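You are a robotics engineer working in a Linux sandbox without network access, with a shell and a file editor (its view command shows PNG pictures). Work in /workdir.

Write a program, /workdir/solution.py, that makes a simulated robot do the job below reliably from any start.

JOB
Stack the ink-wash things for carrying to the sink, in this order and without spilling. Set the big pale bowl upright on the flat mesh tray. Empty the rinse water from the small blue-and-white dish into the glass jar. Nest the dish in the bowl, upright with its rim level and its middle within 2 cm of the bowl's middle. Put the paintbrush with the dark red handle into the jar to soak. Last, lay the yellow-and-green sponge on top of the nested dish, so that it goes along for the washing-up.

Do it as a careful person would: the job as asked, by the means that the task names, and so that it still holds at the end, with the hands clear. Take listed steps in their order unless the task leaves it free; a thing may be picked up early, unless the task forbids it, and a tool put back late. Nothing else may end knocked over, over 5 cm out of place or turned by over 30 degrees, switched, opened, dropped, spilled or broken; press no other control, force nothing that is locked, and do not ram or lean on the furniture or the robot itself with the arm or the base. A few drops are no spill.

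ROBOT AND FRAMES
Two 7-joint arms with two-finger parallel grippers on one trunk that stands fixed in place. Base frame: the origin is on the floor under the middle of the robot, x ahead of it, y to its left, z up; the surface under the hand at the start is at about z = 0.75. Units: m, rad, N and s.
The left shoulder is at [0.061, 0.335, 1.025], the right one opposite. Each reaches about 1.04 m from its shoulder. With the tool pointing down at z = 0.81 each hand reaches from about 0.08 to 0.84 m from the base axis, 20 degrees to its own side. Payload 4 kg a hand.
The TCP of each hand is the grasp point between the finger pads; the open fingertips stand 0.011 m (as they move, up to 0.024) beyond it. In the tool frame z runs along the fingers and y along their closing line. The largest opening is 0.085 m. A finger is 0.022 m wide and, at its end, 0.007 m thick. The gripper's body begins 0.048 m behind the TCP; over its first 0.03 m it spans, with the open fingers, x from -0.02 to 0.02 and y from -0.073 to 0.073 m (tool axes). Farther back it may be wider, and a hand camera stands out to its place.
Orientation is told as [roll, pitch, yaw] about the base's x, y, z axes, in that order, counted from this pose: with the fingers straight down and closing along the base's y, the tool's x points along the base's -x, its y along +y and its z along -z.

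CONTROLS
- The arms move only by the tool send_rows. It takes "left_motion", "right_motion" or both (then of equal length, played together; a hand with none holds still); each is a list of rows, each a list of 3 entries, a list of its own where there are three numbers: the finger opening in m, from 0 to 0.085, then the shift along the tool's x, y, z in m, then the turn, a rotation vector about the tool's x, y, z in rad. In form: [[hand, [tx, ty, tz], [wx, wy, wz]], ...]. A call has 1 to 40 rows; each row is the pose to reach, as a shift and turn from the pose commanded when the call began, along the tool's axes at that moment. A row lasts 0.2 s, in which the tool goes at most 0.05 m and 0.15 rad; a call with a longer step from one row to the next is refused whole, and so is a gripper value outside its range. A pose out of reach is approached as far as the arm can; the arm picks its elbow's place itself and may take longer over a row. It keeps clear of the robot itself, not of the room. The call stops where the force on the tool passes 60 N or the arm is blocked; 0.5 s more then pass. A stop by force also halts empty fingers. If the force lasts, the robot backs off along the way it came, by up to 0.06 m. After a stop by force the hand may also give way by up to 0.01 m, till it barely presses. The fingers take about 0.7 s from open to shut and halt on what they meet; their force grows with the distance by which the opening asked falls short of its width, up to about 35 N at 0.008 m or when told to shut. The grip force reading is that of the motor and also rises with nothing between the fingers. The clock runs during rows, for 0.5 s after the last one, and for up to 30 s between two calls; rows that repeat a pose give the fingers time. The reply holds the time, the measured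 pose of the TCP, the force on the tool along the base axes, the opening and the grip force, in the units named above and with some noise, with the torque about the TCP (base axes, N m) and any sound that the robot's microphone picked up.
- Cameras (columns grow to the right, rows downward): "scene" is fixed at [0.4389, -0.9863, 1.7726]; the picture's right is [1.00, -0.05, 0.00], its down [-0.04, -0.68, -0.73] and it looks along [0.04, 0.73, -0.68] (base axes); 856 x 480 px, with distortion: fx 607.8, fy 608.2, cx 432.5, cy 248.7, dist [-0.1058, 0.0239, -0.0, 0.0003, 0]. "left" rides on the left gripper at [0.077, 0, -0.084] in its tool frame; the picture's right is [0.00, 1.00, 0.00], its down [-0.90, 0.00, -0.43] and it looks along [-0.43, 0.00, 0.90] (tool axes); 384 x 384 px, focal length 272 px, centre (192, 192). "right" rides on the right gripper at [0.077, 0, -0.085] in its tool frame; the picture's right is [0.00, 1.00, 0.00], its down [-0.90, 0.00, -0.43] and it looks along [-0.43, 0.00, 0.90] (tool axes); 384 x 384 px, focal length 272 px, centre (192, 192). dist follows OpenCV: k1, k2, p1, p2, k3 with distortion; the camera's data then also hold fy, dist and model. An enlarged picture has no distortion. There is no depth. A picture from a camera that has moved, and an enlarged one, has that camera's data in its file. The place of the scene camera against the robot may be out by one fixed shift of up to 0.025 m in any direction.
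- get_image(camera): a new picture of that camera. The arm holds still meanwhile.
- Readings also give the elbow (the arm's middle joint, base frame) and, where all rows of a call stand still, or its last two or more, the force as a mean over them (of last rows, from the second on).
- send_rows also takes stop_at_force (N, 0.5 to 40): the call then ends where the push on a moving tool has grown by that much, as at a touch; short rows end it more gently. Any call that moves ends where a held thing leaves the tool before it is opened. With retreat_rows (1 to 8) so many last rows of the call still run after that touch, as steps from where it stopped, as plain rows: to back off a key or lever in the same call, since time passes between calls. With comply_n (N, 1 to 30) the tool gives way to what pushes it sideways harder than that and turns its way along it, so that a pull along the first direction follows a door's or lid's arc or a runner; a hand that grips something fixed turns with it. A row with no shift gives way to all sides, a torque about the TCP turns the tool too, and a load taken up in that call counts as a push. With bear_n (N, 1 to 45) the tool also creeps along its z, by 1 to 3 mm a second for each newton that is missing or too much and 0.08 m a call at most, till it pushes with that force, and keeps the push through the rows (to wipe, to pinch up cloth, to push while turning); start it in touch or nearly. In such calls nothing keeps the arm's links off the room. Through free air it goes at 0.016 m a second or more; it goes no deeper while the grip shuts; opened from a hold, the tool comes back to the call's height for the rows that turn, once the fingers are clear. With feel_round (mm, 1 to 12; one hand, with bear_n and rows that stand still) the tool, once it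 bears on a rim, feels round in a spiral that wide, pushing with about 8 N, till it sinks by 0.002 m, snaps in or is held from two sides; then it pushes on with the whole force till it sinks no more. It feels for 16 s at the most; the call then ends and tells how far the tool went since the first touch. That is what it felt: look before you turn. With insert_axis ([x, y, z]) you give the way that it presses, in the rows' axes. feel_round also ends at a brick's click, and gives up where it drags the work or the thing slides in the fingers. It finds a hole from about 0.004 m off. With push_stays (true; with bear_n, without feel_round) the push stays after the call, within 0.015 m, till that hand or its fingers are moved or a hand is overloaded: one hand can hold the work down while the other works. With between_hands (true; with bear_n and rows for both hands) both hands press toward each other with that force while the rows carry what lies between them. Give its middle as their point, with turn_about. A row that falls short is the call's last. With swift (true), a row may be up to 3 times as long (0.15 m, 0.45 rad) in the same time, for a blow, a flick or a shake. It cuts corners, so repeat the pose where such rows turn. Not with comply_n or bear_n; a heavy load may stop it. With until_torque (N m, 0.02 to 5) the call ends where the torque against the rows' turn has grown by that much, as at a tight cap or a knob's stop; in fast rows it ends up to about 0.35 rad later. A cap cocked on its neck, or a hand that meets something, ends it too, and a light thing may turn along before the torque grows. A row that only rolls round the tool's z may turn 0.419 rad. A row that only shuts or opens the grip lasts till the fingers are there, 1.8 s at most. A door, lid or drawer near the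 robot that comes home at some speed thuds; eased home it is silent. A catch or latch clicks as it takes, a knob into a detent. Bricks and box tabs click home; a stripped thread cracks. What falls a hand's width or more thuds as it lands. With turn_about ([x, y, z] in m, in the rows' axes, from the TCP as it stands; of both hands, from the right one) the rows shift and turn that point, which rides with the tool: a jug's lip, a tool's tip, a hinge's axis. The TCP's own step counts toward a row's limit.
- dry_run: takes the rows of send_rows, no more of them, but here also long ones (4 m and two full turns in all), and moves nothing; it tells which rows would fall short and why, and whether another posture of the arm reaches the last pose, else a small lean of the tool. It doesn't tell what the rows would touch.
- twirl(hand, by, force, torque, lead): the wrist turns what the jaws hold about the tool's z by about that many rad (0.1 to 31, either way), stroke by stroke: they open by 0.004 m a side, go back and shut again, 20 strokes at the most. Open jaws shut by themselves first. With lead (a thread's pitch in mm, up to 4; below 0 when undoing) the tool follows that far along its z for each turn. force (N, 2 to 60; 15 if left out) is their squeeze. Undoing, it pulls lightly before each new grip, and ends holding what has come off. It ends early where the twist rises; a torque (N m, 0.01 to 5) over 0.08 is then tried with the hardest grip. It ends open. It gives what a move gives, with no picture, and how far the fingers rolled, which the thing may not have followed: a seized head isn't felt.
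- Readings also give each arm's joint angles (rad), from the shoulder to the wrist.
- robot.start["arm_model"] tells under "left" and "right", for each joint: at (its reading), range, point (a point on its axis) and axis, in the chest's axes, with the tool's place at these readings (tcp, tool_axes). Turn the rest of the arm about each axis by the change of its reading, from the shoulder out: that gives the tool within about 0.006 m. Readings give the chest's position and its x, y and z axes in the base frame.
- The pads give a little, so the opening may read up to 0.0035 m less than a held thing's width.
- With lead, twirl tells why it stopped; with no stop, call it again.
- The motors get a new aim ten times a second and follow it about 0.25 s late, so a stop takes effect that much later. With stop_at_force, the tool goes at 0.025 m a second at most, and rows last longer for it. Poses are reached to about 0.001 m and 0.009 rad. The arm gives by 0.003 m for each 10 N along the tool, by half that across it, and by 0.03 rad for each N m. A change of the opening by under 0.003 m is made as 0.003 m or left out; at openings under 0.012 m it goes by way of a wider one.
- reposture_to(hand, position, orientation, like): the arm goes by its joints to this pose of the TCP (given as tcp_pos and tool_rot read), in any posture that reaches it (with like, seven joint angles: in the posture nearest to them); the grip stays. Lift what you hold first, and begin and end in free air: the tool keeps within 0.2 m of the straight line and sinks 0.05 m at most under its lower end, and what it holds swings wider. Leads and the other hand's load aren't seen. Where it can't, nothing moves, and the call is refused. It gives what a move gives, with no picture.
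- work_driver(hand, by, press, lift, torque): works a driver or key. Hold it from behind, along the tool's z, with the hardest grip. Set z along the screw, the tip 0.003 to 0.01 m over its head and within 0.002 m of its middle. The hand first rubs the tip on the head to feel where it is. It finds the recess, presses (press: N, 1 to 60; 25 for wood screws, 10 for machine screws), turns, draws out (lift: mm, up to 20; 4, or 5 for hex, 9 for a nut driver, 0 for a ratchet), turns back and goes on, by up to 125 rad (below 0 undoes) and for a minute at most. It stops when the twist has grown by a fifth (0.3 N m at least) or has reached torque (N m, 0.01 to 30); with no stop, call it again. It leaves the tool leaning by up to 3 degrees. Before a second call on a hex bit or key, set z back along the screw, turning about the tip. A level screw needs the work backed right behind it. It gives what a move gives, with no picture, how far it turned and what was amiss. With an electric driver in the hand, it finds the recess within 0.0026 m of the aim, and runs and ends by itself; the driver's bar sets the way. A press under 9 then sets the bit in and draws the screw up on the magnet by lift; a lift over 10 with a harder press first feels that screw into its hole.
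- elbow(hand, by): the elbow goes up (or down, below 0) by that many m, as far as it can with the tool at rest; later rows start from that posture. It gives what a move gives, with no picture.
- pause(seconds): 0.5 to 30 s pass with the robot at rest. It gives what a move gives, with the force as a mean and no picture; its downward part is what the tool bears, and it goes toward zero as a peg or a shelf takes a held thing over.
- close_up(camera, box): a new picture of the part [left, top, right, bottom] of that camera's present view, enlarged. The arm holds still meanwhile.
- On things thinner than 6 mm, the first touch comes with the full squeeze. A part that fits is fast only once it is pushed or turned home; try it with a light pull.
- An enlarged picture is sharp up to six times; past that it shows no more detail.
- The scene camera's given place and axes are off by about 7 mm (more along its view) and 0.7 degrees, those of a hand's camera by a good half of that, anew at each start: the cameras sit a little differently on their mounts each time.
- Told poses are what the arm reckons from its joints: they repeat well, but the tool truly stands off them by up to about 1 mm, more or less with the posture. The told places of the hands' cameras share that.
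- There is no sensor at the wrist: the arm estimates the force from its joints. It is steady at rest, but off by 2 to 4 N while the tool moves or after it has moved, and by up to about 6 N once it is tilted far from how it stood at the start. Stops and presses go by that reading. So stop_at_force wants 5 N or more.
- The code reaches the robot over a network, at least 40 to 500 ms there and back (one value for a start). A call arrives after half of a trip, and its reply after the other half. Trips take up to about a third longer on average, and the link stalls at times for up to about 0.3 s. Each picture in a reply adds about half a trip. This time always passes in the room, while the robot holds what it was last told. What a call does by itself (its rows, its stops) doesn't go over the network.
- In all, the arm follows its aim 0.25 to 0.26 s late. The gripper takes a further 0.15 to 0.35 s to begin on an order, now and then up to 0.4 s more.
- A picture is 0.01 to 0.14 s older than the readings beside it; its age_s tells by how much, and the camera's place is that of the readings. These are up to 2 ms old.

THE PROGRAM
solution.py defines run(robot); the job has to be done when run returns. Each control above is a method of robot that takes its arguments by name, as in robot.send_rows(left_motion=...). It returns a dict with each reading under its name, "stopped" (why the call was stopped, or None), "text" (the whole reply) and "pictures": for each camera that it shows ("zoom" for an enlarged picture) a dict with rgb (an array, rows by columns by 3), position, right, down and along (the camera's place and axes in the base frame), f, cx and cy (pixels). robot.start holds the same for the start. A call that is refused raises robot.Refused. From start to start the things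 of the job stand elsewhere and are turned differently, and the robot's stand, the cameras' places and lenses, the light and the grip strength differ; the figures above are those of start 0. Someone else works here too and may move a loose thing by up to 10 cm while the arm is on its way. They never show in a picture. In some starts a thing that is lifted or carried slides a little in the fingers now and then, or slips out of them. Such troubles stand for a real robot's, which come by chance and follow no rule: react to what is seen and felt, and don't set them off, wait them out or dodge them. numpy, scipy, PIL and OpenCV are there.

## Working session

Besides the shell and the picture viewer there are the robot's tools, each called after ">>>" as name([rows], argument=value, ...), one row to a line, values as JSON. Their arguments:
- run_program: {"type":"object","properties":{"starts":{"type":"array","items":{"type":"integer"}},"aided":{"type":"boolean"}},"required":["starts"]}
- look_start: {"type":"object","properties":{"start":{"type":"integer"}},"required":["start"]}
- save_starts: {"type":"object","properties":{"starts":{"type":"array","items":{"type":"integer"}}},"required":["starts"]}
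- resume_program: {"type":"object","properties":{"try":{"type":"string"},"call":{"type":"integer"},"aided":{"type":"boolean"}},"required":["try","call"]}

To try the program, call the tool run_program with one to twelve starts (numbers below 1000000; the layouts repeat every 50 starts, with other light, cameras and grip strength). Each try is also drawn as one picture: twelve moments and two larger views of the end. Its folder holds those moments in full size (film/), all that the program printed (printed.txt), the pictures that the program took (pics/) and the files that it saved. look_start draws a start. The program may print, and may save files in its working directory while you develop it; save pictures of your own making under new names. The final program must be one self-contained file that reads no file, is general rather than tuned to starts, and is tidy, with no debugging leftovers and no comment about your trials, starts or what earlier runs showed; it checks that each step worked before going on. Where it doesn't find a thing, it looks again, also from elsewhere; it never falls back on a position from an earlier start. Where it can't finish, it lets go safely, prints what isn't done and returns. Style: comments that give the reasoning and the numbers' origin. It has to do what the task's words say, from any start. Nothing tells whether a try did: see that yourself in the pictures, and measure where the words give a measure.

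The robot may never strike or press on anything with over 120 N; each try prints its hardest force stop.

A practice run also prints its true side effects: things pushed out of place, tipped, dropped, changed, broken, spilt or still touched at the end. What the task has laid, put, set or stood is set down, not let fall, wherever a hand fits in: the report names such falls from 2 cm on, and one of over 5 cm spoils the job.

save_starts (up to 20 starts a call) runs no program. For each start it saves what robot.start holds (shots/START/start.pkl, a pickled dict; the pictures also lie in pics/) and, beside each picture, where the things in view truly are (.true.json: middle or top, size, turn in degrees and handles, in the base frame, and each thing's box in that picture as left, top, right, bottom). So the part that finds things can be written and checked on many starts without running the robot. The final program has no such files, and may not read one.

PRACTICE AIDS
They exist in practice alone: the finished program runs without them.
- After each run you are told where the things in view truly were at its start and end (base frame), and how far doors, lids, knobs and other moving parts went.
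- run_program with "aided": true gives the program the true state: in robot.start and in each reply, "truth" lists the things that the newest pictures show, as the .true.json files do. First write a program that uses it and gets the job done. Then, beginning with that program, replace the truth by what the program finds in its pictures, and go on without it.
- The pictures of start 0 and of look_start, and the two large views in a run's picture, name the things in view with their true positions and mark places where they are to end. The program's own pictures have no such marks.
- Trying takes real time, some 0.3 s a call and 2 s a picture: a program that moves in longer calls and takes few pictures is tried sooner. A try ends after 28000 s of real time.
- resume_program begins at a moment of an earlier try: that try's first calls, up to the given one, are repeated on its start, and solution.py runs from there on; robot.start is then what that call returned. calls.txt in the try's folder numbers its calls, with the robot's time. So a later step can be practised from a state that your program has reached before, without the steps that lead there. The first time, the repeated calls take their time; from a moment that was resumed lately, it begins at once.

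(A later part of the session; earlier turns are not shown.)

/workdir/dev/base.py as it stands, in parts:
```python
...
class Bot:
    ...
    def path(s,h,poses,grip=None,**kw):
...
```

View /workdir/dev/m1.png

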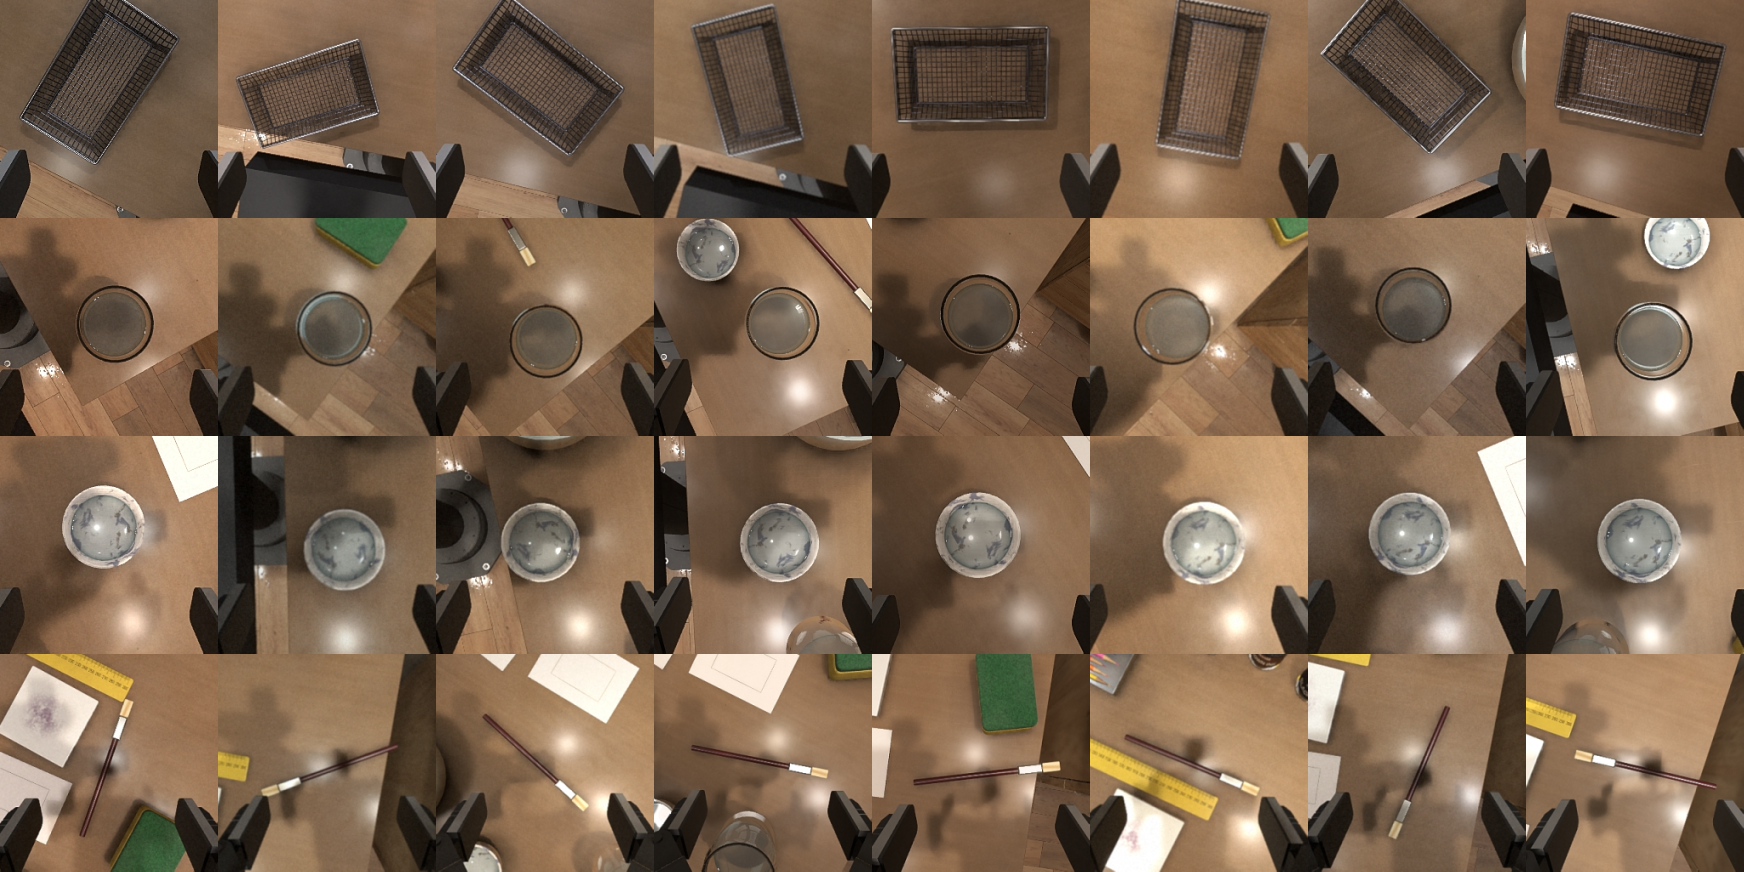

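```bash
mkdir -p /workdir/src; cd /workdir; cat > src/a_head.py <<'E'
"""Stack the ink-wash things for carrying to the sink.

1. The left hand sets the bowl on the mesh tray.
2. The right hand empties the dish into the jar.
3. The dish is nested in the bowl.
4. The right hand stands the brush in the jar.
5. The sponge is laid on the dish.

The tray lies on the robot's left and the sponge far on its right, further apart than one arm
reaches. So the right hand puts dish and sponge down on a free spot of the table and the left
hand takes them from there.

Things are found by their outlines in the hand cameras' pictures. Each is measured again just
before it is gripped, in the hand before it is put down, and where it lies after the hand has left.
Units are m, rad, N and s; places are in the base frame unless said otherwise.
"""
import itertools
from dataclasses import dataclass

import cv2
import numpy as np
from scipy.optimize import least_squares
from scipy.spatial.transform import Rotation

# ----------------------------------------------------------------------------------------------
# Measures. Those of the things were taken from close-up pictures; those of the robot come from
# its description and its arm model.
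# ----------------------------------------------------------------------------------------------
TABLE = 0.75
BOWL_RADIUS, BOWL_HEIGHT, BOWL_FLOOR = 0.079, 0.051, 0.004
BOWL_WALL, BOWL_FLARE = 0.005, 0.2          # the wall's thickness, and how far it leans outward
TRAY_LENGTH, TRAY_WIDTH, TRAY_HEIGHT = 0.150, 0.090, 0.017
DISH_RADIUS, DISH_HEIGHT = 0.0375, 0.027
# The dish's outer wall from the rim to the middle of its foot: radius, height above the rim.
DISH_PROFILE = np.array([(0.0375, 0), (0.036, -0.009), (0.033, -0.019), (0.029, -0.024),
                         (0.022, -0.027), (0, -0.027)])
JAR_RIM, JAR_RADIUS, JAR_HEIGHT, JAR_FLOOR = 0.0335, 0.037, 0.095, 0.004
BRUSH_LENGTH, HANDLE_LENGTH, HANDLE_RADIUS = 0.190, 0.137, 0.004
SPONGE_LENGTH, SPONGE_WIDTH, SPONGE_HEIGHT = 0.090, 0.060, 0.032

OPEN = 0.085
CAMERA_ON_TOOL = np.array([0.077, 0, -0.084])
CAMERA_TILT = 0.444          # with the tool pitched by this much its camera looks straight down
WRIST = 0.3095               # from the TCP back to the wrist's bending joint
UPPER_ARM, FOREARM = 0.4208, 0.3143
SHOULDER = {"left": np.array([0.06, 0.33, 1.025]), "right": np.array([0.06, -0.33, 1.025])}
FINGERS_DOWN = np.diag([-1.0, 1.0, -1.0])    # the tool's axes at roll = pitch = yaw = 0
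X, Y, Z = np.eye(3)


# ----------------------------------------------------------------------------------------------
# Geometry
# ----------------------------------------------------------------------------------------------
def turn(vector):
    return Rotation.from_rotvec(vector).as_matrix()


def turn_vector(matrix):
    return Rotation.from_matrix(matrix).as_rotvec()


def heading(angle):
    return np.array([np.cos(angle), np.sin(angle), 0.0])


def bearing(vector):
    return np.arctan2(vector[1], vector[0])


def apart(a, b):
    """Distance seen from above."""
    return np.hypot(a[..., 0] - b[..., 0], a[..., 1] - b[..., 1])


def at_height(point, z):
    return np.array([point[0], point[1], z])


def nearest_angle(angle, to, period=2 * np.pi):
    return angle + period * np.round((to - angle) / period)


@dataclass
class Pose:
    """A place p and axes R (as columns). pose @ other chains them; pose(points) maps points."""
    p: np.ndarray
    R: np.ndarray

    def __call__(self, points):
        return points @ self.R.T + self.p

    def __matmul__(self, other):
        return Pose(self(other.p), self.R @ other.R)

    def inverse(self):
        return Pose(-self.R.T @ self.p, self.R.T)

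    def nudged(self, step):
        """Shifted by step[:3] and turned by step[3:], along its own axes."""
        return self @ Pose(step[:3], turn(step[3:]))

    def shifted(self, by):
        return Pose(self.p + by, self.R)

    @property
    def yaw(self):
        return bearing(self.R[:, 0])

    @property
    def tilt(self):
        return np.arccos(np.clip(self.R[2, 2], -1, 1))


def level(point, yaw=0.0):
    return Pose(np.array(point, float), turn(yaw * Z))


def finger_reach(opening):
    """How far the fingertips stand beyond the TCP: 0.011 when open, 0.024 when shut. They ride
    on links 0.057 long, which stand nearly along the tool when the fingers are shut."""
    swing = (opening / 2 - 0.0062) / 0.057
    return 0.024 - 0.057 * (1 - np.sqrt(1 - swing ** 2))


def box(x, y, z):
    return np.array(list(itertools.product(x, y, z)), float)


def finger_hulls(opening):
    """Convex parts of the fingers in the tool frame, a little too large."""
    inner, tip = opening / 2 - 0.002, finger_reach(opening) + 0.002
    root = box((-0.017, 0.017), (inner, inner + 0.026), (tip - 0.042,))
    pad = np.vstack([box((-0.014, 0.014), (inner, inner + 0.016), (tip,)), root])
    links = np.vstack([root, box((-0.022, 0.022), (0.0, 0.075), (-0.07,))])
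    return [part * (1, side, 1) for part in (pad, links) for side in (1, -1)]
E
cat > src/b_vision.py <<'E'


# ----------------------------------------------------------------------------------------------
# Pictures
# ----------------------------------------------------------------------------------------------
class Camera:
    """What is learnt about one camera in this start."""

    def __init__(self):
        self.error = np.zeros(6)        # of its told place and axes, along its own axes
        self.table_colour = np.ones(3)  # colours are taken relative to it, which undoes the cast


class View:
    """One picture. `hulls` are convex bodies (base frame) that hide a part of it."""

    def __init__(self, picture, camera, hulls=()):
        self.camera = camera
        axes = np.column_stack([picture[name] for name in ("right", "down", "along")])
        self.told = Pose(np.array(picture["position"]), turn(turn_vector(axes)))
        self.focal = np.array([picture["f"], picture.get("fy", picture["f"])])
        self.centre = np.array([picture["cx"], picture["cy"]]) - 0.5   # pixel 0 spans 0 to 1
        self.distortion = picture.get("dist")
        # The offset keeps the grain of dark parts from counting as colour.
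        self.rgb = cv2.GaussianBlur(picture["rgb"].astype(np.float32), (0, 0), 0.6) + 10
        self.free = np.zeros(self.rgb.shape[:2], np.uint8)
        self.free[2:-2, 2:-2] = 1
        for hull in hulls:
            corners = cv2.convexHull(np.round(self.project(hull)).astype(np.int32))
            cv2.fillConvexPoly(self.free, corners, 0)

    @property
    def pose(self):
        return self.told.nudged(self.camera.error)

    def project(self, points):
        local = self.pose.inverse()(points)
        flat = local[..., :2] / np.maximum(local[..., 2:], 0.005)
        if self.distortion is not None:
            # The lens's tangential terms move a pixel by under 0.3; far out the series is void.
            r2 = np.minimum((flat ** 2).sum(-1, keepdims=True), 2.0)
            flat = flat * (1 + self.distortion[0] * r2 + self.distortion[1] * r2 ** 2)
        return np.clip(flat * self.focal + self.centre, -2e4, 2e4)

    def pixel_size(self, point):
        return np.linalg.norm(point - self.told.p) / self.focal[0]

    def sample(self, points):
        """The relative colours at a two-dimensional array of points, and which of them show."""
        pixels = self.project(points).astype(np.float32)
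        colours = cv2.remap(self.rgb, pixels, None, cv2.INTER_LINEAR,
                            borderMode=cv2.BORDER_REPLICATE)
        seen = cv2.remap(self.free, pixels, None, cv2.INTER_NEAREST) > 0
        return colours / self.camera.table_colour.astype(np.float32), seen


def plan_grid(area, z, step):
    """Points of the level plane z over area = (least x, greatest x, least y, greatest y)."""
    x, y = np.meshgrid(np.arange(area[0], area[1], step), np.arange(area[2], area[3], step),
                       indexing="ij")
    return np.dstack([x, y, np.full_like(x, z)])


def around(point, reach):
    return point[0] - reach, point[0] + reach, point[1] - reach, point[1] + reach


# The part of the table that the arms can work on, with room for a thing that is moved.
WORK_AREA = (0.15, 1.02, -0.56, 0.72)


def learn_table_colour(views):
    """Bare table is most of what lies in front of the robot, so the median gives its colour."""
    camera = views[0].camera
    samples = [view.sample(plan_grid((0.33, 0.75, -0.35, 0.55), TABLE, 0.005)) for view in views]
    colours = np.vstack([colours[seen] for colours, seen in samples])
    if len(colours) > 100:
        camera.table_colour = camera.table_colour * np.median(colours, axis=0)


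def table_matches(first, second):
    """Pairs of points at which two views place the same mark on the table."""
    grid = plan_grid(WORK_AREA, TABLE + 0.001, 0.0012)     # most marks are on 1 mm cards
    plans, both = [], True
    for view in (first, second):
        colours, seen = view.sample(grid)
        grey = np.log(colours.mean(-1))
        detail = cv2.GaussianBlur(grey, (0, 0), 1.2) - cv2.GaussianBlur(grey, (0, 0), 5)
        plans.append(np.clip(128 + 250 * detail, 0, 255).astype(np.uint8))
        both = both & seen
    mask = cv2.erode(both.astype(np.uint8), np.ones((25, 25), np.uint8))
    marks = cv2.goodFeaturesToTrack(plans[0], 250, 0.03, 8, mask=mask, blockSize=7)
    if marks is None:
        return np.zeros((0, 3)), np.zeros((0, 3))
    flow = dict(winSize=(17, 17), maxLevel=2)
    there, found, _ = cv2.calcOpticalFlowPyrLK(plans[0], plans[1], marks, None, **flow)
    back, _, _ = cv2.calcOpticalFlowPyrLK(plans[1], plans[0], there, None, **flow)
    good = (found[:, 0] > 0) & (np.linalg.norm(back - marks, axis=2)[:, 0] < 0.5)
    return [grid[0, 0] + 0.0012 * np.pad(cells[good, 0, ::-1], ((0, 0), (0, 1)))
            for cells in (marks, there)]


def calibrate(views):
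    """Find how a hand camera truly sits on its mount, some 4 mm and 0.4 degrees off its told
    place: views from different sides must agree on where the marks on the table lie."""
    camera = views[0].camera
    likely = np.array([0.004] * 3 + [0.007] * 3)
    for tolerance in (0.0015, 0.0005):
        pairs = [[(view, view.pose.inverse()(points))
                  for view, points in zip(pair, table_matches(*pair))]
                 for pair in itertools.combinations(views, 2)]

        def on_table(view, rays, error):
            pose = view.told.nudged(error)
            rays = rays @ pose.R.T
            return pose.p[:2] + rays[:, :2] * (TABLE + 0.001 - pose.p[2]) / rays[:, 2:]

        def misfit(scaled):
            gaps = [on_table(*a, scaled * likely) - on_table(*b, scaled * likely) for a, b in pairs]
            gaps = np.vstack(gaps) / tolerance
            # Marks above the table, glints and shadows disagree by far; they get little say.
            size = (gaps ** 2).sum(1, keepdims=True)
            return np.r_[(gaps / np.sqrt(1 + size / 2)).ravel(), scaled]

        camera.error = least_squares(misfit, camera.error / likely).x * likely


# ----------------------------------------------------------------------------------------------
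# Outlines. A cue gets the colours inside, on and outside a supposed outline, and says how much
# they look like it; each is scaled so that a clear case gives 1 or more.
# ----------------------------------------------------------------------------------------------
def contrast(a, b):
    return 2 * (a - b) / (a + b)


def brightness(colour):
    return (colour[..., 0] + colour[..., 1] + colour[..., 2]) / 3


def paleness(colour):
    """0 on the brown table and in its shadows, about 0.7 on white or grey."""
    return contrast(colour[..., 2], colour[..., 0])


def greenness(colour):
    """0 on the table, 0.3 on white, about 1 on the sponge's top."""
    return contrast(colour[..., 1], colour[..., 0])


def redness(colour):
    """About 0 on brown, white and grey, 0.8 on the brush's handle."""
    return contrast(colour[..., 0], colour[..., 1]) + contrast(colour[..., 2], colour[..., 1])


def unlikeness(a, b):
    return np.abs(contrast(brightness(a), brightness(b))) + np.abs(paleness(a) - paleness(b))


def pale_edge(inside, on, outside):
    return (contrast(inside[..., 2], outside[..., 2])
            + 0.5 * (paleness(inside) - paleness(outside))) / 0.45


def white_edge(inside, on, outside):
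    """The dish's cream rim against the blue-grey bowl, or against anything darker."""
    return contrast(inside[..., 0], outside[..., 0]) / 0.15


def dark_line(inside, on, outside):
    return contrast(np.minimum(brightness(inside), brightness(outside)), brightness(on)) / 0.2


def steel_edge(inside, on, outside):
    """Steel is greyer than the table, whether it mirrors light or dark; a shadow is not."""
    return (paleness(inside) - paleness(outside)) / 0.15


def green_edge(inside, on, outside):
    return (greenness(inside) - greenness(outside)) / 0.4


def red_line(inside, on, outside):
    return (redness(on) - np.maximum(redness(inside), redness(outside))) / 0.3


def red_edge(inside, on, outside):
    return (redness(inside) - redness(outside)) / 0.3


def any_line(inside, on, outside):
    return np.minimum(unlikeness(on, inside), unlikeness(on, outside)) / 0.3


@dataclass
class Stretch:
    """Points of an outline in the thing's own plane, with their outward normals. Colours are
    compared `gap` to either side, or 1.2 pixels where that is more."""
    points: np.ndarray
    normals: np.ndarray
    cue: object
    gap: float
    exact: bool = True      # whether the cue peaks sharply enough to measure by


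def ring(radius, cue, gap):
    normals = np.array([heading(a) for a in np.linspace(0, 2 * np.pi, 72, endpoint=False)])
    return [Stretch(radius * normals, normals, cue, gap)]


def line(start, end, count, normal, cue, gap, exact=True):
    points = np.linspace((*start, 0), (*end, 0), count)
    return [Stretch(points, np.tile(normal, (count, 1)), cue, gap, exact)]


def rectangle(length, width, corner, cue, gap):
    a, b = length / 2, width / 2
    return [stretch for s in (1, -1) for stretch in
            line((corner - a, s * b), (a - corner, s * b), 18, s * Y, cue, gap)
            + line((s * a, corner - b), (s * a, b - corner), 12, s * X, cue, gap)]


@dataclass
class Shape:
    """A thing's outline. Its frame lies in the middle of the outline with z up; the outline is
    `height` above what the thing stands on. `yaws` are the turns to try in a search, and
    `slack` is how far a true edge may lie off the ideal one."""
    name: str
    outline: list
    height: float
    radius: float
    yaws: np.ndarray
    slack: float


ROUND, HALF_TURN = np.zeros(1), np.radians(np.arange(0, 180, 5))
HANDLE_END, HANDLE_NECK = -BRUSH_LENGTH / 2, HANDLE_LENGTH - BRUSH_LENGTH / 2

# Bowl and dish are out of round by 1 mm and 0.5 mm in radius.
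BOWL = Shape("bowl", ring(BOWL_RADIUS, pale_edge, 0.001), BOWL_HEIGHT, BOWL_RADIUS, ROUND, 0.002)
DISH = Shape("dish", ring(DISH_RADIUS, pale_edge, 0.0007), DISH_HEIGHT, DISH_RADIUS, ROUND, 0.0012)
DISH_IN_BOWL = Shape("dish", ring(DISH_RADIUS, white_edge, 0.0007), DISH_HEIGHT, DISH_RADIUS,
                     ROUND, 0.0012)
JAR = Shape("jar", ring(JAR_RIM, dark_line, 0.002), JAR_HEIGHT, JAR_RADIUS, ROUND, 0.001)
TRAY = Shape("tray", rectangle(TRAY_LENGTH, TRAY_WIDTH, 0.006, steel_edge, 0.0015),
             TRAY_HEIGHT - 0.001, 0.088, HALF_TURN, 0.0015)
SPONGE = Shape("sponge", rectangle(SPONGE_LENGTH, SPONGE_WIDTH, 0.01, green_edge, 0.001),
               SPONGE_HEIGHT - 0.002, 0.054, HALF_TURN, 0.0025)
# The brush's x points to the bristles: the handle, its two ends, then ferrule and bristles.
BRUSH = Shape("brush",
              line((HANDLE_END + 0.005, 0), (HANDLE_NECK - 0.005, 0), 28, Y, red_line, 0.007)
              + line((HANDLE_END, -0.001), (HANDLE_END, 0.001), 3, -X, red_edge, 0.002)
              + line((HANDLE_NECK, -0.001), (HANDLE_NECK, 0.001), 3, X, red_edge, 0.002)
              + line((HANDLE_NECK + 0.006, 0), (BRUSH_LENGTH / 2 - 0.005, 0), 12, Y, any_line,
                     0.010, exact=False),
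              HANDLE_RADIUS, BRUSH_LENGTH / 2, np.radians(np.arange(0, 360, 3)), 0.0015)


def search(view, shape, area, z, count=3):
    """The likeliest level poses of a shape at height z with its middle in `area`, best first."""
    step = 0.002
    border = int((shape.radius + 0.004) / step) + 1
    grid = plan_grid(np.add(area, step * border * np.array([-1, 1, -1, 1])), z, step)
    colours, seen = view.sample(grid)
    if not seen.any():
        return []
    seen = cv2.erode(seen.astype(np.uint8), np.ones((5, 5), np.uint8)).astype(np.float32)
    rows, columns = seen.shape[0] - 2 * border, seen.shape[1] - 2 * border
    answers = {}

    def answer(stretch, normal):
        """The cue at every cell, for outlines that face this way (to the nearest 15 degrees)."""
        key = stretch.cue, round(bearing(normal) / (np.pi / 12)) % 24
        if key not in answers:
            dx, dy, _ = heading(key[1] * np.pi / 12) * max(stretch.gap, 0.003) / step
            inside, outside = (
                cv2.warpAffine(colours, np.float32([[1, 0, s * dy], [0, 1, s * dx]]),
                               seen.shape[::-1], borderMode=cv2.BORDER_REPLICATE) for s in (1, -1))
            cue = np.clip(stretch.cue(inside, colours, outside), -0.3, 1)
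            # A line may pass between two cells; each takes on most of its neighbours' answer.
            answers[key] = seen * (0.7 * cv2.dilate(cue, np.ones((3, 3), np.uint8)) + 0.3 * cue)
        return answers[key]

    best, best_yaw = np.zeros((2, rows, columns), np.float32)
    points = sum(len(stretch.points) for stretch in shape.outline)
    for yaw in shape.yaws:
        total, shown = np.zeros((2, rows, columns), np.float32)
        axes = turn(yaw * Z)
        for stretch in shape.outline:
            cells = np.round(stretch.points @ axes.T / step).astype(int) + border
            for (i, j, _), normal in zip(cells, stretch.normals @ axes.T):
                total += answer(stretch, normal)[i:i + rows, j:j + columns]
                shown += seen[i:i + rows, j:j + columns]
        score = total / (0.75 * shown + 0.25 * points)     # a hidden part counts a little against
        best_yaw[score > best] = yaw
        best = np.maximum(best, score)
    poses = []
    while len(poses) < count and best.max() > 0.3:
        i, j = np.unravel_index(best.argmax(), best.shape)
        poses.append(level(grid[i + border, j + border], best_yaw[i, j]))
        cv2.circle(best, (int(j), int(i)), int(0.025 / step), 0, -1)
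    return poses


@dataclass
class Sighting:
    pose: Pose
    match: float      # the share of the outline in view that looks as it should
    shown: float      # the share of the outline that is in view

    @property
    def worth(self):
        return self.match * (0.7 + 0.3 * self.shown)


def trace(view, stretch, pose, reach):
    """Look along each normal, up to `reach` either way, for where the cue peaks. Gives the
    peaks' offsets, their strengths, and which points are in view."""
    pixel = view.pixel_size(pose.p)
    step = min(0.0005, pixel / 2)
    gap = int(round(max(stretch.gap, 1.2 * pixel) / step))
    span = int(reach / step) + 1
    offsets = step * np.arange(-span - gap, span + gap + 1)
    points = stretch.points[:, None] + offsets[:, None] * stretch.normals[:, None]
    sideways = np.cross(stretch.normals, Z)[:, None] * min(0.001, pixel)
    samples = [view.sample(pose(points + side * sideways)) for side in (-1, 0, 1)]
    colours, seen = sum(colours for colours, _ in samples) / 3, samples[1][1]
    cue = stretch.cue(colours[:, :-2 * gap], colours[:, gap:-gap], colours[:, 2 * gap:])
    usable = seen[:, :-2 * gap] & seen[:, 2 * gap:]
    cue, offsets = np.where(usable, cue, -1), offsets[gap:-gap]
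    # Of two like peaks the nearer wins; its place is the middle of its upper part.
    peak = (cue * (1 - 0.3 * (offsets / reach) ** 2)).argmax(1)
    strength = cue[np.arange(len(cue)), peak]
    close = np.abs(np.arange(len(offsets)) - peak[:, None]) <= gap + 1
    weight = np.maximum(cue - 0.6 * strength[:, None], 1e-6) * close
    return weight @ offsets / weight.sum(1), strength, usable[:, span]


# How far a pose may be expected to differ from the first guess: x, y, z, and turns about them.
ON_TABLE = np.array([0.02, 0.02, 0, 0, 0, 0.3])


def fit(views, shape, guess, freedom=ON_TABLE, reaches=(0.007, 0.004, 0.003)):
    """Move a guessed pose till the shape's outline lies on the edges in the views."""
    free = freedom > 0
    scaled = np.zeros(free.sum())

    def pose_at(values):
        step = np.zeros(6)
        step[free] = values * freedom[free]
        return guess.nudged(step)

    for reach in reaches:
        pose, edges = pose_at(scaled), []
        for view, stretch in itertools.product(views, shape.outline):
            offset, strength, seen = trace(view, stretch, pose, reach)
            use = seen & (strength > 0.3)
            if stretch.exact and use.any():
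                points, normals = stretch.points[use], stretch.normals[use]
                found = view.project(pose(points + offset[use, None] * normals))
                along = view.project(pose(points + 0.001 * np.cross(normals, Z)))
                along = along - view.project(pose(points))
                across = along[:, ::-1] * (1, -1) / np.linalg.norm(along, axis=1, keepdims=True)
                weight = np.minimum(strength[use], 1) * view.pixel_size(pose.p) / shape.slack
                edges.append((view, points, found, across * weight[:, None]))

        def misfit(values):
            pose = pose_at(values)
            gaps = [((view.project(pose(points)) - found) * across).sum(1)
                    for view, points, found, across in edges]
            return np.concatenate(gaps + [values / 2])

        scaled = least_squares(misfit, scaled, loss="cauchy", max_nfev=15).x

    pose, good, shown = pose_at(scaled), [], []
    for view, stretch in itertools.product(views, shape.outline):
        offset, strength, seen = trace(view, stretch, pose, 0.004)
        slack = max(shape.slack, 0.7 * view.pixel_size(pose.p)) if stretch.exact else 1
        good.extend(seen * np.clip(strength, 0, 1) * (np.abs(offset) < slack))
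        shown.extend(seen)
    return Sighting(pose, sum(good) / max(sum(shown), 1), float(np.mean(shown)))


def sightings(view, shape, area, floor=TABLE, count=3):
    """Where in `area` a thing that stands on `floor` may be, best first."""
    found = [fit([view], shape, pose) for pose in search(view, shape, area, floor + shape.height,
                                                         count)]
    return sorted(found, key=lambda sighting: -sighting.worth)
E
cat > dev/tv.py <<'E'
import sys,pickle,time,glob,numpy as np,cv2
sys.path.insert(0,'dev')
exec(open('src/a_head.py').read()+open('src/b_vision.py').read())
NAMES={'water bowl':BOWL,'mesh tray':TRAY,'ink dish':DISH,'water jar':JAR,'wash brush':BRUSH,'sponge':SPONGE}
def mk(e,cams):
    h=e['cam']; hulls=[]
    if h!='scene':
        st=e['state']; tool=Pose(np.array(st[h+'_tcp_pos']),Rotation.from_euler('xyz',st[h+'_tool_rot']).as_matrix()@FINGERS_DOWN)
        hulls=[tool(x) for x in finger_hulls(st[h+'_opening'])]
    return View(e['pic'],cams[h],hulls)
def load(run,cal=True):
    L=pickle.load(open(run+'/log.pkl','rb')); cams={c:Camera() for c in('left','right','scene')}
    V=[mk(e,cams) for e in L]
    for h in cams:
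        vs=[v for v,e in zip(V,L) if e['cam']==h and e['tag'] in('start','survey')]
        learn_table_colour(vs)
        if h!='scene' and cal: calibrate(vs)
    return L,V,cams
def tyaw(t):
    if 'yaw' in t: return np.radians(t['yaw'])
    K=np.array(t['corners'])[:,:2]; e=max([K[1]-K[0],K[2]-K[1]],key=np.linalg.norm); return bearing(e)
def err(s,t,sh):
    d=(s.pose.p-t['centre'])[:2]*1000
    dy=0 if len(sh.yaws)==1 else np.degrees(nearest_angle(s.pose.yaw-tyaw(t),0,2*np.pi if sh is BRUSH else np.pi))
    return d,dy
E
cat > dev/t1.py <<'E'
exec(open('dev/tv.py').read())
A={n:[] for n in NAMES}
for s in range(1,13):
    t0=time.time(); L,V,cams=load(f'runs/005_start{s}'); t1=time.time()
    out=f'{s} cal {t1-t0:.1f}s '+' '.join(str(np.round(cams[h].error*1000,1)) for h in('left','right'))+'\n   '
    for e,v in zip(L,V):
        if e['tag'] in NAMES:
            sh=NAMES[e['tag']]; t=e['truth'][e['tag']]
            S=sightings(v,sh,around(t['centre'],0.12))
            d,dy=err(S[0],t,sh); A[e['tag']].append([*d,dy])
            out+=f"{sh.name} {d[0]:.1f},{d[1]:.1f},{dy:.0f} m{S[0].match:.2f}/{S[1].worth if len(S)>1 else 0:.2f} | "
    print(out,f'{time.time()-t1:.1f}s')
for n,a in A.items(): print(n,np.round(np.mean(a,0),2),np.round(np.std(a,0),2))
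E
python3 dev/t1.py
```

```text
1 cal 8.1s [-2.7 -0.9  3.7 -4.6 -4.2 -0.4] [-0.  -0.5  6.2  1.7  0.8 -1.9]
   tray 3.0,0.6,-0 m0.50/0.45 | bowl 1.9,-1.1,0 m1.00/0.27 | jar 79.1,-81.6,0 m0.40/0.01 | dish -1.0,0.5,0 m0.88/0.22 | brush 0.2,0.7,0 m0.93/0.76 | sponge -0.4,0.3,0 m1.00/0.48 |  1.5s
2 cal 7.6s [-3.2 -5.2  3.5 -5.8 13.1 -5.7] [-4.3  0.  -2.7  1.9 -0.8 -1.7]
   tray 0.6,0.3,1 m0.98/0.63 | bowl -12.3,-48.6,0 m0.20/0.17 | jar 0.7,0.5,0 m0.49/0.39 | dish 0.8,-0.0,0 m1.00/0.24 | brush 3.2,-2.3,1 m0.89/0.70 | sponge 0.7,-0.2,0 m0.92/0.46 |  1.1s
3 cal 6.0s [-0.1  2.  -2.   0.6  3.2  1.4] [ -0.7   1.2 -10.2  -1.8  -4.4  -5.5]
   tray 0.9,0.1,-0 m0.50/0.43 | bowl -0.2,-0.8,0 m0.99/0.17 | jar -0.1,-0.7,0 m1.00/0.24 | dish 0.6,-0.2,0 m1.00/0.22 | brush 1.5,0.6,-0 m0.97/0.77 | sponge 0.5,0.3,-0 m1.00/0.48 |  1.4s
4 cal 6.2s [-3.4  1.2  0.1  1.8  0.3 -3.9] [-2.7 -5.8 -6.3 -0.6 -0.1  3.7]
   tray 1.5,1.1,0 m0.50/0.39 |  0.3s
5 cal 6.2s [-1.8  4.   2.7  4.3  7.8 -5.1] [-3.7  2.5 -8.5 -8.3 -1.6 -5.3]
   tray 0.2,0.2,1 m0.67/0.54 | bowl 0.0,1.5,0 m0.96/0.11 | jar -1.6,0.2,0 m0.65/0.08 | dish -0.5,-0.5,0 m1.00/0.19 | brush -1.2,0.9,-0 m0.98/0.77 | sponge 0.2,0.3,-0 m0.88/0.48 |  1.1s
6 cal 6.4s [1.3 0.1 6.  5.2 6.2 0.6] [-3.5 -1.4  8.1  8.6  7.6  1.2]
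   tray -0.6,0.3,0 m0.73/0.46 | bowl -0.4,0.9,0 m1.00/0.17 | jar -0.5,0.2,0 m0.64/0.16 | dish -0.4,0.1,0 m0.98/0.12 | brush -0.8,1.3,-0 m0.98/0.85 | sponge -0.1,0.1,-0 m1.00/0.50 |  1.2s
7 cal 7.7s [ 0.4  2.6 -2.7 -2.  -8.1  3.7] [ 2.   4.1  5.6  5.5  5.  -6.4]
   tray 1.3,-1.1,0 m0.58/0.49 | bowl 0.3,-0.5,0 m1.00/0.15 | jar -56.4,107.0,0 m0.02/0.00 | dish -3.6,-1.5,0 m0.90/0.90 | brush -2.2,-2.0,0 m0.92/0.76 | sponge -2.5,1.1,0 m0.99/0.49 |  1.2s
8 cal 7.3s [ 2.1  0.5 -3.3  2.6  1.6  3.2] [ 6.1  0.8 -4.7  0.4 -1.6 -1. ]
   tray 3.0,-1.5,-1 m0.50/0.48 | bowl 1.6,-1.6,0 m0.49/0.15 | jar -0.5,-0.9,0 m0.81/0.00 | dish 0.4,-0.3,0 m0.95/0.17 | brush 0.2,0.2,-1 m0.95/0.77 | sponge -0.5,-0.6,1 m1.00/0.48 |  1.2s
9 cal 6.3s [-0.9 -2.  -0.5 -0.  -3.6  5.4] [ 0.3  2.5 -0.5 -4.5  1.2  2.4]
   tray 0.8,0.1,-0 m0.70/0.59 | bowl 0.5,0.4,0 m1.00/0.23 | jar -0.1,0.2,0 m0.62/0.29 | dish -0.1,0.1,0 m0.93/0.27 | brush 0.9,0.9,-1 m0.98/0.76 | sponge 0.5,0.2,0 m1.00/0.51 |  1.2s
10 cal 7.5s [-3.   3.   9.1 -0.5  0.1  0.4] [-5.2 -0.6  4.8  5.  -6.7 -0.9]
   tray 0.0,1.3,-0 m0.63/0.47 | bowl 0.1,1.6,0 m0.95/0.17 | jar 0.1,0.0,0 m0.94/0.00 | dish 0.2,0.2,0 m0.93/0.16 | brush 1.0,-1.8,1 m0.96/0.79 | sponge 0.5,-0.5,0 m0.98/0.49 |  1.7s
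11 cal 7.7s [-5.8  1.5 -1.   1.2  5.3 -2.5] [ 3.3  3.8  2.7  6.1 -7.3 -0.7]
   tray 0.7,0.9,0 m0.50/0.49 | bowl 0.2,0.1,0 m0.99/0.20 | jar 1.1,-1.0,0 m1.00/0.00 | dish 0.5,-0.8,0 m0.89/0.16 | brush 0.5,-2.7,-0 m0.95/0.88 | sponge -0.2,-1.1,-0 m0.82/0.45 |  1.5s
12 cal 8.0s [-3.3 -0.1 -3.4 -0.   5.8 -2.5] [ 4.1 -2.6  0.6  2.8 -0.1 -8.5]
   tray 1.6,0.2,1 m0.50/0.42 | bowl 0.7,-0.2,0 m0.96/0.19 | jar -0.5,-1.2,0 m0.46/0.01 | dish -0.1,-1.5,0 m0.95/0.33 | brush -1.8,0.5,-0 m0.90/0.70 | sponge -0.3,-0.2,-1 m0.96/0.49 |  1.8s
water bowl [-0.68 -4.39  0.  ] [ 3.73 14.01  0.  ]
mesh tray [1.09 0.2  0.05] [1.04 0.78 0.42]
ink dish [-0.3  -0.37  0.  ] [1.15 0.65 0.  ]
water jar [1.95 2.08 0.  ] [29.23 40.53  0.  ]
wash brush [ 0.14 -0.33 -0.07] [1.49 1.46 0.59]
sponge [-0.13 -0.03 -0.01] [0.83 0.57 0.41]
```

```bash
cd /workdir && ls -la . src dev runs && cat src/a_head.py
```

```text
.:
total 40
drwxr-xr-x  8 agent agent 4096 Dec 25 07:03 .
drwxr-xr-x 22 root  root  4096 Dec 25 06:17 ..
drwxr-xr-x  2 agent agent 4096 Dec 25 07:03 dev
drwxr-xr-x  2 agent agent 4096 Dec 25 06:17 pics
drwxr-xr-x 17 agent agent 4096 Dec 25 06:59 runs
drwxr-xr-x 22 agent agent 4096 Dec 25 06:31 shots
-rw-r--r--  1 agent agent 5517 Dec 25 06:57 solution.py
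drwxr-xr-x  2 agent agent 4096 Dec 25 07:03 src
drwxr-xr-x  3 agent agent 4096 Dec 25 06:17 start0

dev:
total 3504
drwxr-xr-x 2 agent agent    4096 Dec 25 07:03 .
drwxr-xr-x 8 agent agent    4096 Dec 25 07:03 ..
-rw-r--r-- 1 agent agent    4143 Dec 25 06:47 base.py
-rw-r--r-- 1 agent agent    1250 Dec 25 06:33 ex1.py
-rw-r--r-- 1 agent agent    3280 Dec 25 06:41 ex2.py
-rw-r--r-- 1 agent agent    7123 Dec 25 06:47 ex3.py
-rw-r--r-- 1 agent agent    1374 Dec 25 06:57 ex4.py
-rw-r--r-- 1 agent agent 2295301 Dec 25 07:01 m1.png
-rw-r--r-- 1 agent agent 1228033 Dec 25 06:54 m2.png
-rw-r--r-- 1 agent agent     622 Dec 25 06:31 montage.py
-rw-r--r-- 1 agent agent    1542 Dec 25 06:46 ov.py
-rw-r--r-- 1 agent agent     580 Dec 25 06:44 show.py
-rw-r--r-- 1 agent agent     725 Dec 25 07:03 t1.py
-rw-r--r-- 1 agent agent    1239 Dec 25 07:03 tv.py

runs:
total 68
drwxr-xr-x 17 agent agent 4096 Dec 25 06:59 .
drwxr-xr-x  8 agent agent 4096 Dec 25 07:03 ..
drwxr-xr-x  4 agent agent 4096 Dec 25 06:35 002_start0
drwxr-xr-x  4 agent agent 4096 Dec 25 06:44 003_start0
drwxr-xr-x  4 agent agent 4096 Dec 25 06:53 004_start19
drwxr-xr-x  4 agent agent 4096 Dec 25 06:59 005_start1
drwxr-xr-x  4 agent agent 4096 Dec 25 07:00 005_start10
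drwxr-xr-x  4 agent agent 4096 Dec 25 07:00 005_start11
drwxr-xr-x  4 agent agent 4096 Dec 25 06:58 005_start12
drwxr-xr-x  4 agent agent 4096 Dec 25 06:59 005_start2
drwxr-xr-x  4 agent agent 4096 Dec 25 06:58 005_start3
drwxr-xr-x  4 agent agent 4096 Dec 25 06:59 005_start4
drwxr-xr-x  4 agent agent 4096 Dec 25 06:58 005_start5
drwxr-xr-x  4 agent agent 4096 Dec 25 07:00 005_start6
drwxr-xr-x  4 agent agent 4096 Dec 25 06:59 005_start7
drwxr-xr-x  4 agent agent 4096 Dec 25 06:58 005_start8
drwxr-xr-x  4 agent agent 4096 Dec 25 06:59 005_start9

src:
total 36
drwxr-xr-x 2 agent agent  4096 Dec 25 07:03 .
drwxr-xr-x 8 agent agent  4096 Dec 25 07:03 ..
-rw-r--r-- 1 agent agent  4995 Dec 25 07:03 a_head.py
-rw-r--r-- 1 agent agent 17720 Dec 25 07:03 b_vision.py
"""Stack the ink-wash things for carrying to the sink.

1. The left hand sets the bowl on the mesh tray.
2. The right hand empties the dish into the jar.
3. The dish is nested in the bowl.
4. The right hand stands the brush in the jar.
5. The sponge is laid on the dish.

The tray lies on the robot's left and the sponge far on its right, further apart than one arm
reaches. So the right hand puts dish and sponge down on a free spot of the table and the left
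hand takes them from there.

Things are found by their outlines in the hand cameras' pictures. Each is measured again just
before it is gripped, in the hand before it is put down, and where it lies after the hand has left.
Units are m, rad, N and s; places are in the base frame unless said otherwise.
"""
import itertools
from dataclasses import dataclass

import cv2
import numpy as np
from scipy.optimize import least_squares
from scipy.spatial.transform import Rotation

# ----------------------------------------------------------------------------------------------
# Measures. Those of the things were taken from close-up pictures; those of the robot come from
# its description and its arm model.
# ----------------------------------------------------------------------------------------------
TABLE = 0.75
BOWL_RADIUS, BOWL_HEIGHT, BOWL_FLOOR = 0.079, 0.051, 0.004
BOWL_WALL, BOWL_FLARE = 0.005, 0.2          # the wall's thickness, and how far it leans outward
TRAY_LENGTH, TRAY_WIDTH, TRAY_HEIGHT = 0.150, 0.090, 0.017
DISH_RADIUS, DISH_HEIGHT = 0.0375, 0.027
# The dish's outer wall from the rim to the middle of its foot: radius, height above the rim.
DISH_PROFILE = np.array([(0.0375, 0), (0.036, -0.009), (0.033, -0.019), (0.029, -0.024),
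                         (0.022, -0.027), (0, -0.027)])
JAR_RIM, JAR_RADIUS, JAR_HEIGHT, JAR_FLOOR = 0.0335, 0.037, 0.095, 0.004
BRUSH_LENGTH, HANDLE_LENGTH, HANDLE_RADIUS = 0.190, 0.137, 0.004
SPONGE_LENGTH, SPONGE_WIDTH, SPONGE_HEIGHT = 0.090, 0.060, 0.032

OPEN = 0.085
CAMERA_ON_TOOL = np.array([0.077, 0, -0.084])
CAMERA_TILT = 0.444          # with the tool pitched by this much its camera looks straight down
WRIST = 0.3095               # from the TCP back to the wrist's bending joint
UPPER_ARM, FOREARM = 0.4208, 0.3143
SHOULDER = {"left": np.array([0.06, 0.33, 1.025]), "right": np.array([0.06, -0.33, 1.025])}
FINGERS_DOWN = np.diag([-1.0, 1.0, -1.0])    # the tool's axes at roll = pitch = yaw = 0
X, Y, Z = np.eye(3)


# ----------------------------------------------------------------------------------------------
# Geometry
# ----------------------------------------------------------------------------------------------
def turn(vector):
    return Rotation.from_rotvec(vector).as_matrix()


def turn_vector(matrix):
    return Rotation.from_matrix(matrix).as_rotvec()


def heading(angle):
    return np.array([np.cos(angle), np.sin(angle), 0.0])


def bearing(vector):
    return np.arctan2(vector[1], vector[0])


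def apart(a, b):
    """Distance seen from above."""
    return np.hypot(a[..., 0] - b[..., 0], a[..., 1] - b[..., 1])


def at_height(point, z):
    return np.array([point[0], point[1], z])


def nearest_angle(angle, to, period=2 * np.pi):
    return angle + period * np.round((to - angle) / period)


@dataclass
class Pose:
    """A place p and axes R (as columns). pose @ other chains them; pose(points) maps points."""
    p: np.ndarray
    R: np.ndarray

    def __call__(self, points):
        return points @ self.R.T + self.p

    def __matmul__(self, other):
        return Pose(self(other.p), self.R @ other.R)

    def inverse(self):
        return Pose(-self.R.T @ self.p, self.R.T)

    def nudged(self, step):
        """Shifted by step[:3] and turned by step[3:], along its own axes."""
        return self @ Pose(step[:3], turn(step[3:]))

    def shifted(self, by):
        return Pose(self.p + by, self.R)

    @property
    def yaw(self):
        return bearing(self.R[:, 0])

    @property
    def tilt(self):
        return np.arccos(np.clip(self.R[2, 2], -1, 1))


def level(point, yaw=0.0):
    return Pose(np.array(point, float), turn(yaw * Z))


def finger_reach(opening):
    """How far the fingertips stand beyond the TCP: 0.011 when open, 0.024 when shut. They ride
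    on links 0.057 long, which stand nearly along the tool when the fingers are shut."""
    swing = (opening / 2 - 0.0062) / 0.057
    return 0.024 - 0.057 * (1 - np.sqrt(1 - swing ** 2))


def box(x, y, z):
    return np.array(list(itertools.product(x, y, z)), float)


def finger_hulls(opening):
    """Convex parts of the fingers in the tool frame, a little too large."""
    inner, tip = opening / 2 - 0.002, finger_reach(opening) + 0.002
    root = box((-0.017, 0.017), (inner, inner + 0.026), (tip - 0.042,))
    pad = np.vstack([box((-0.014, 0.014), (inner, inner + 0.016), (tip,)), root])
    links = np.vstack([root, box((-0.022, 0.022), (0.0, 0.075), (-0.07,))])
    return [part * (1, side, 1) for part in (pad, links) for side in (1, -1)]
```

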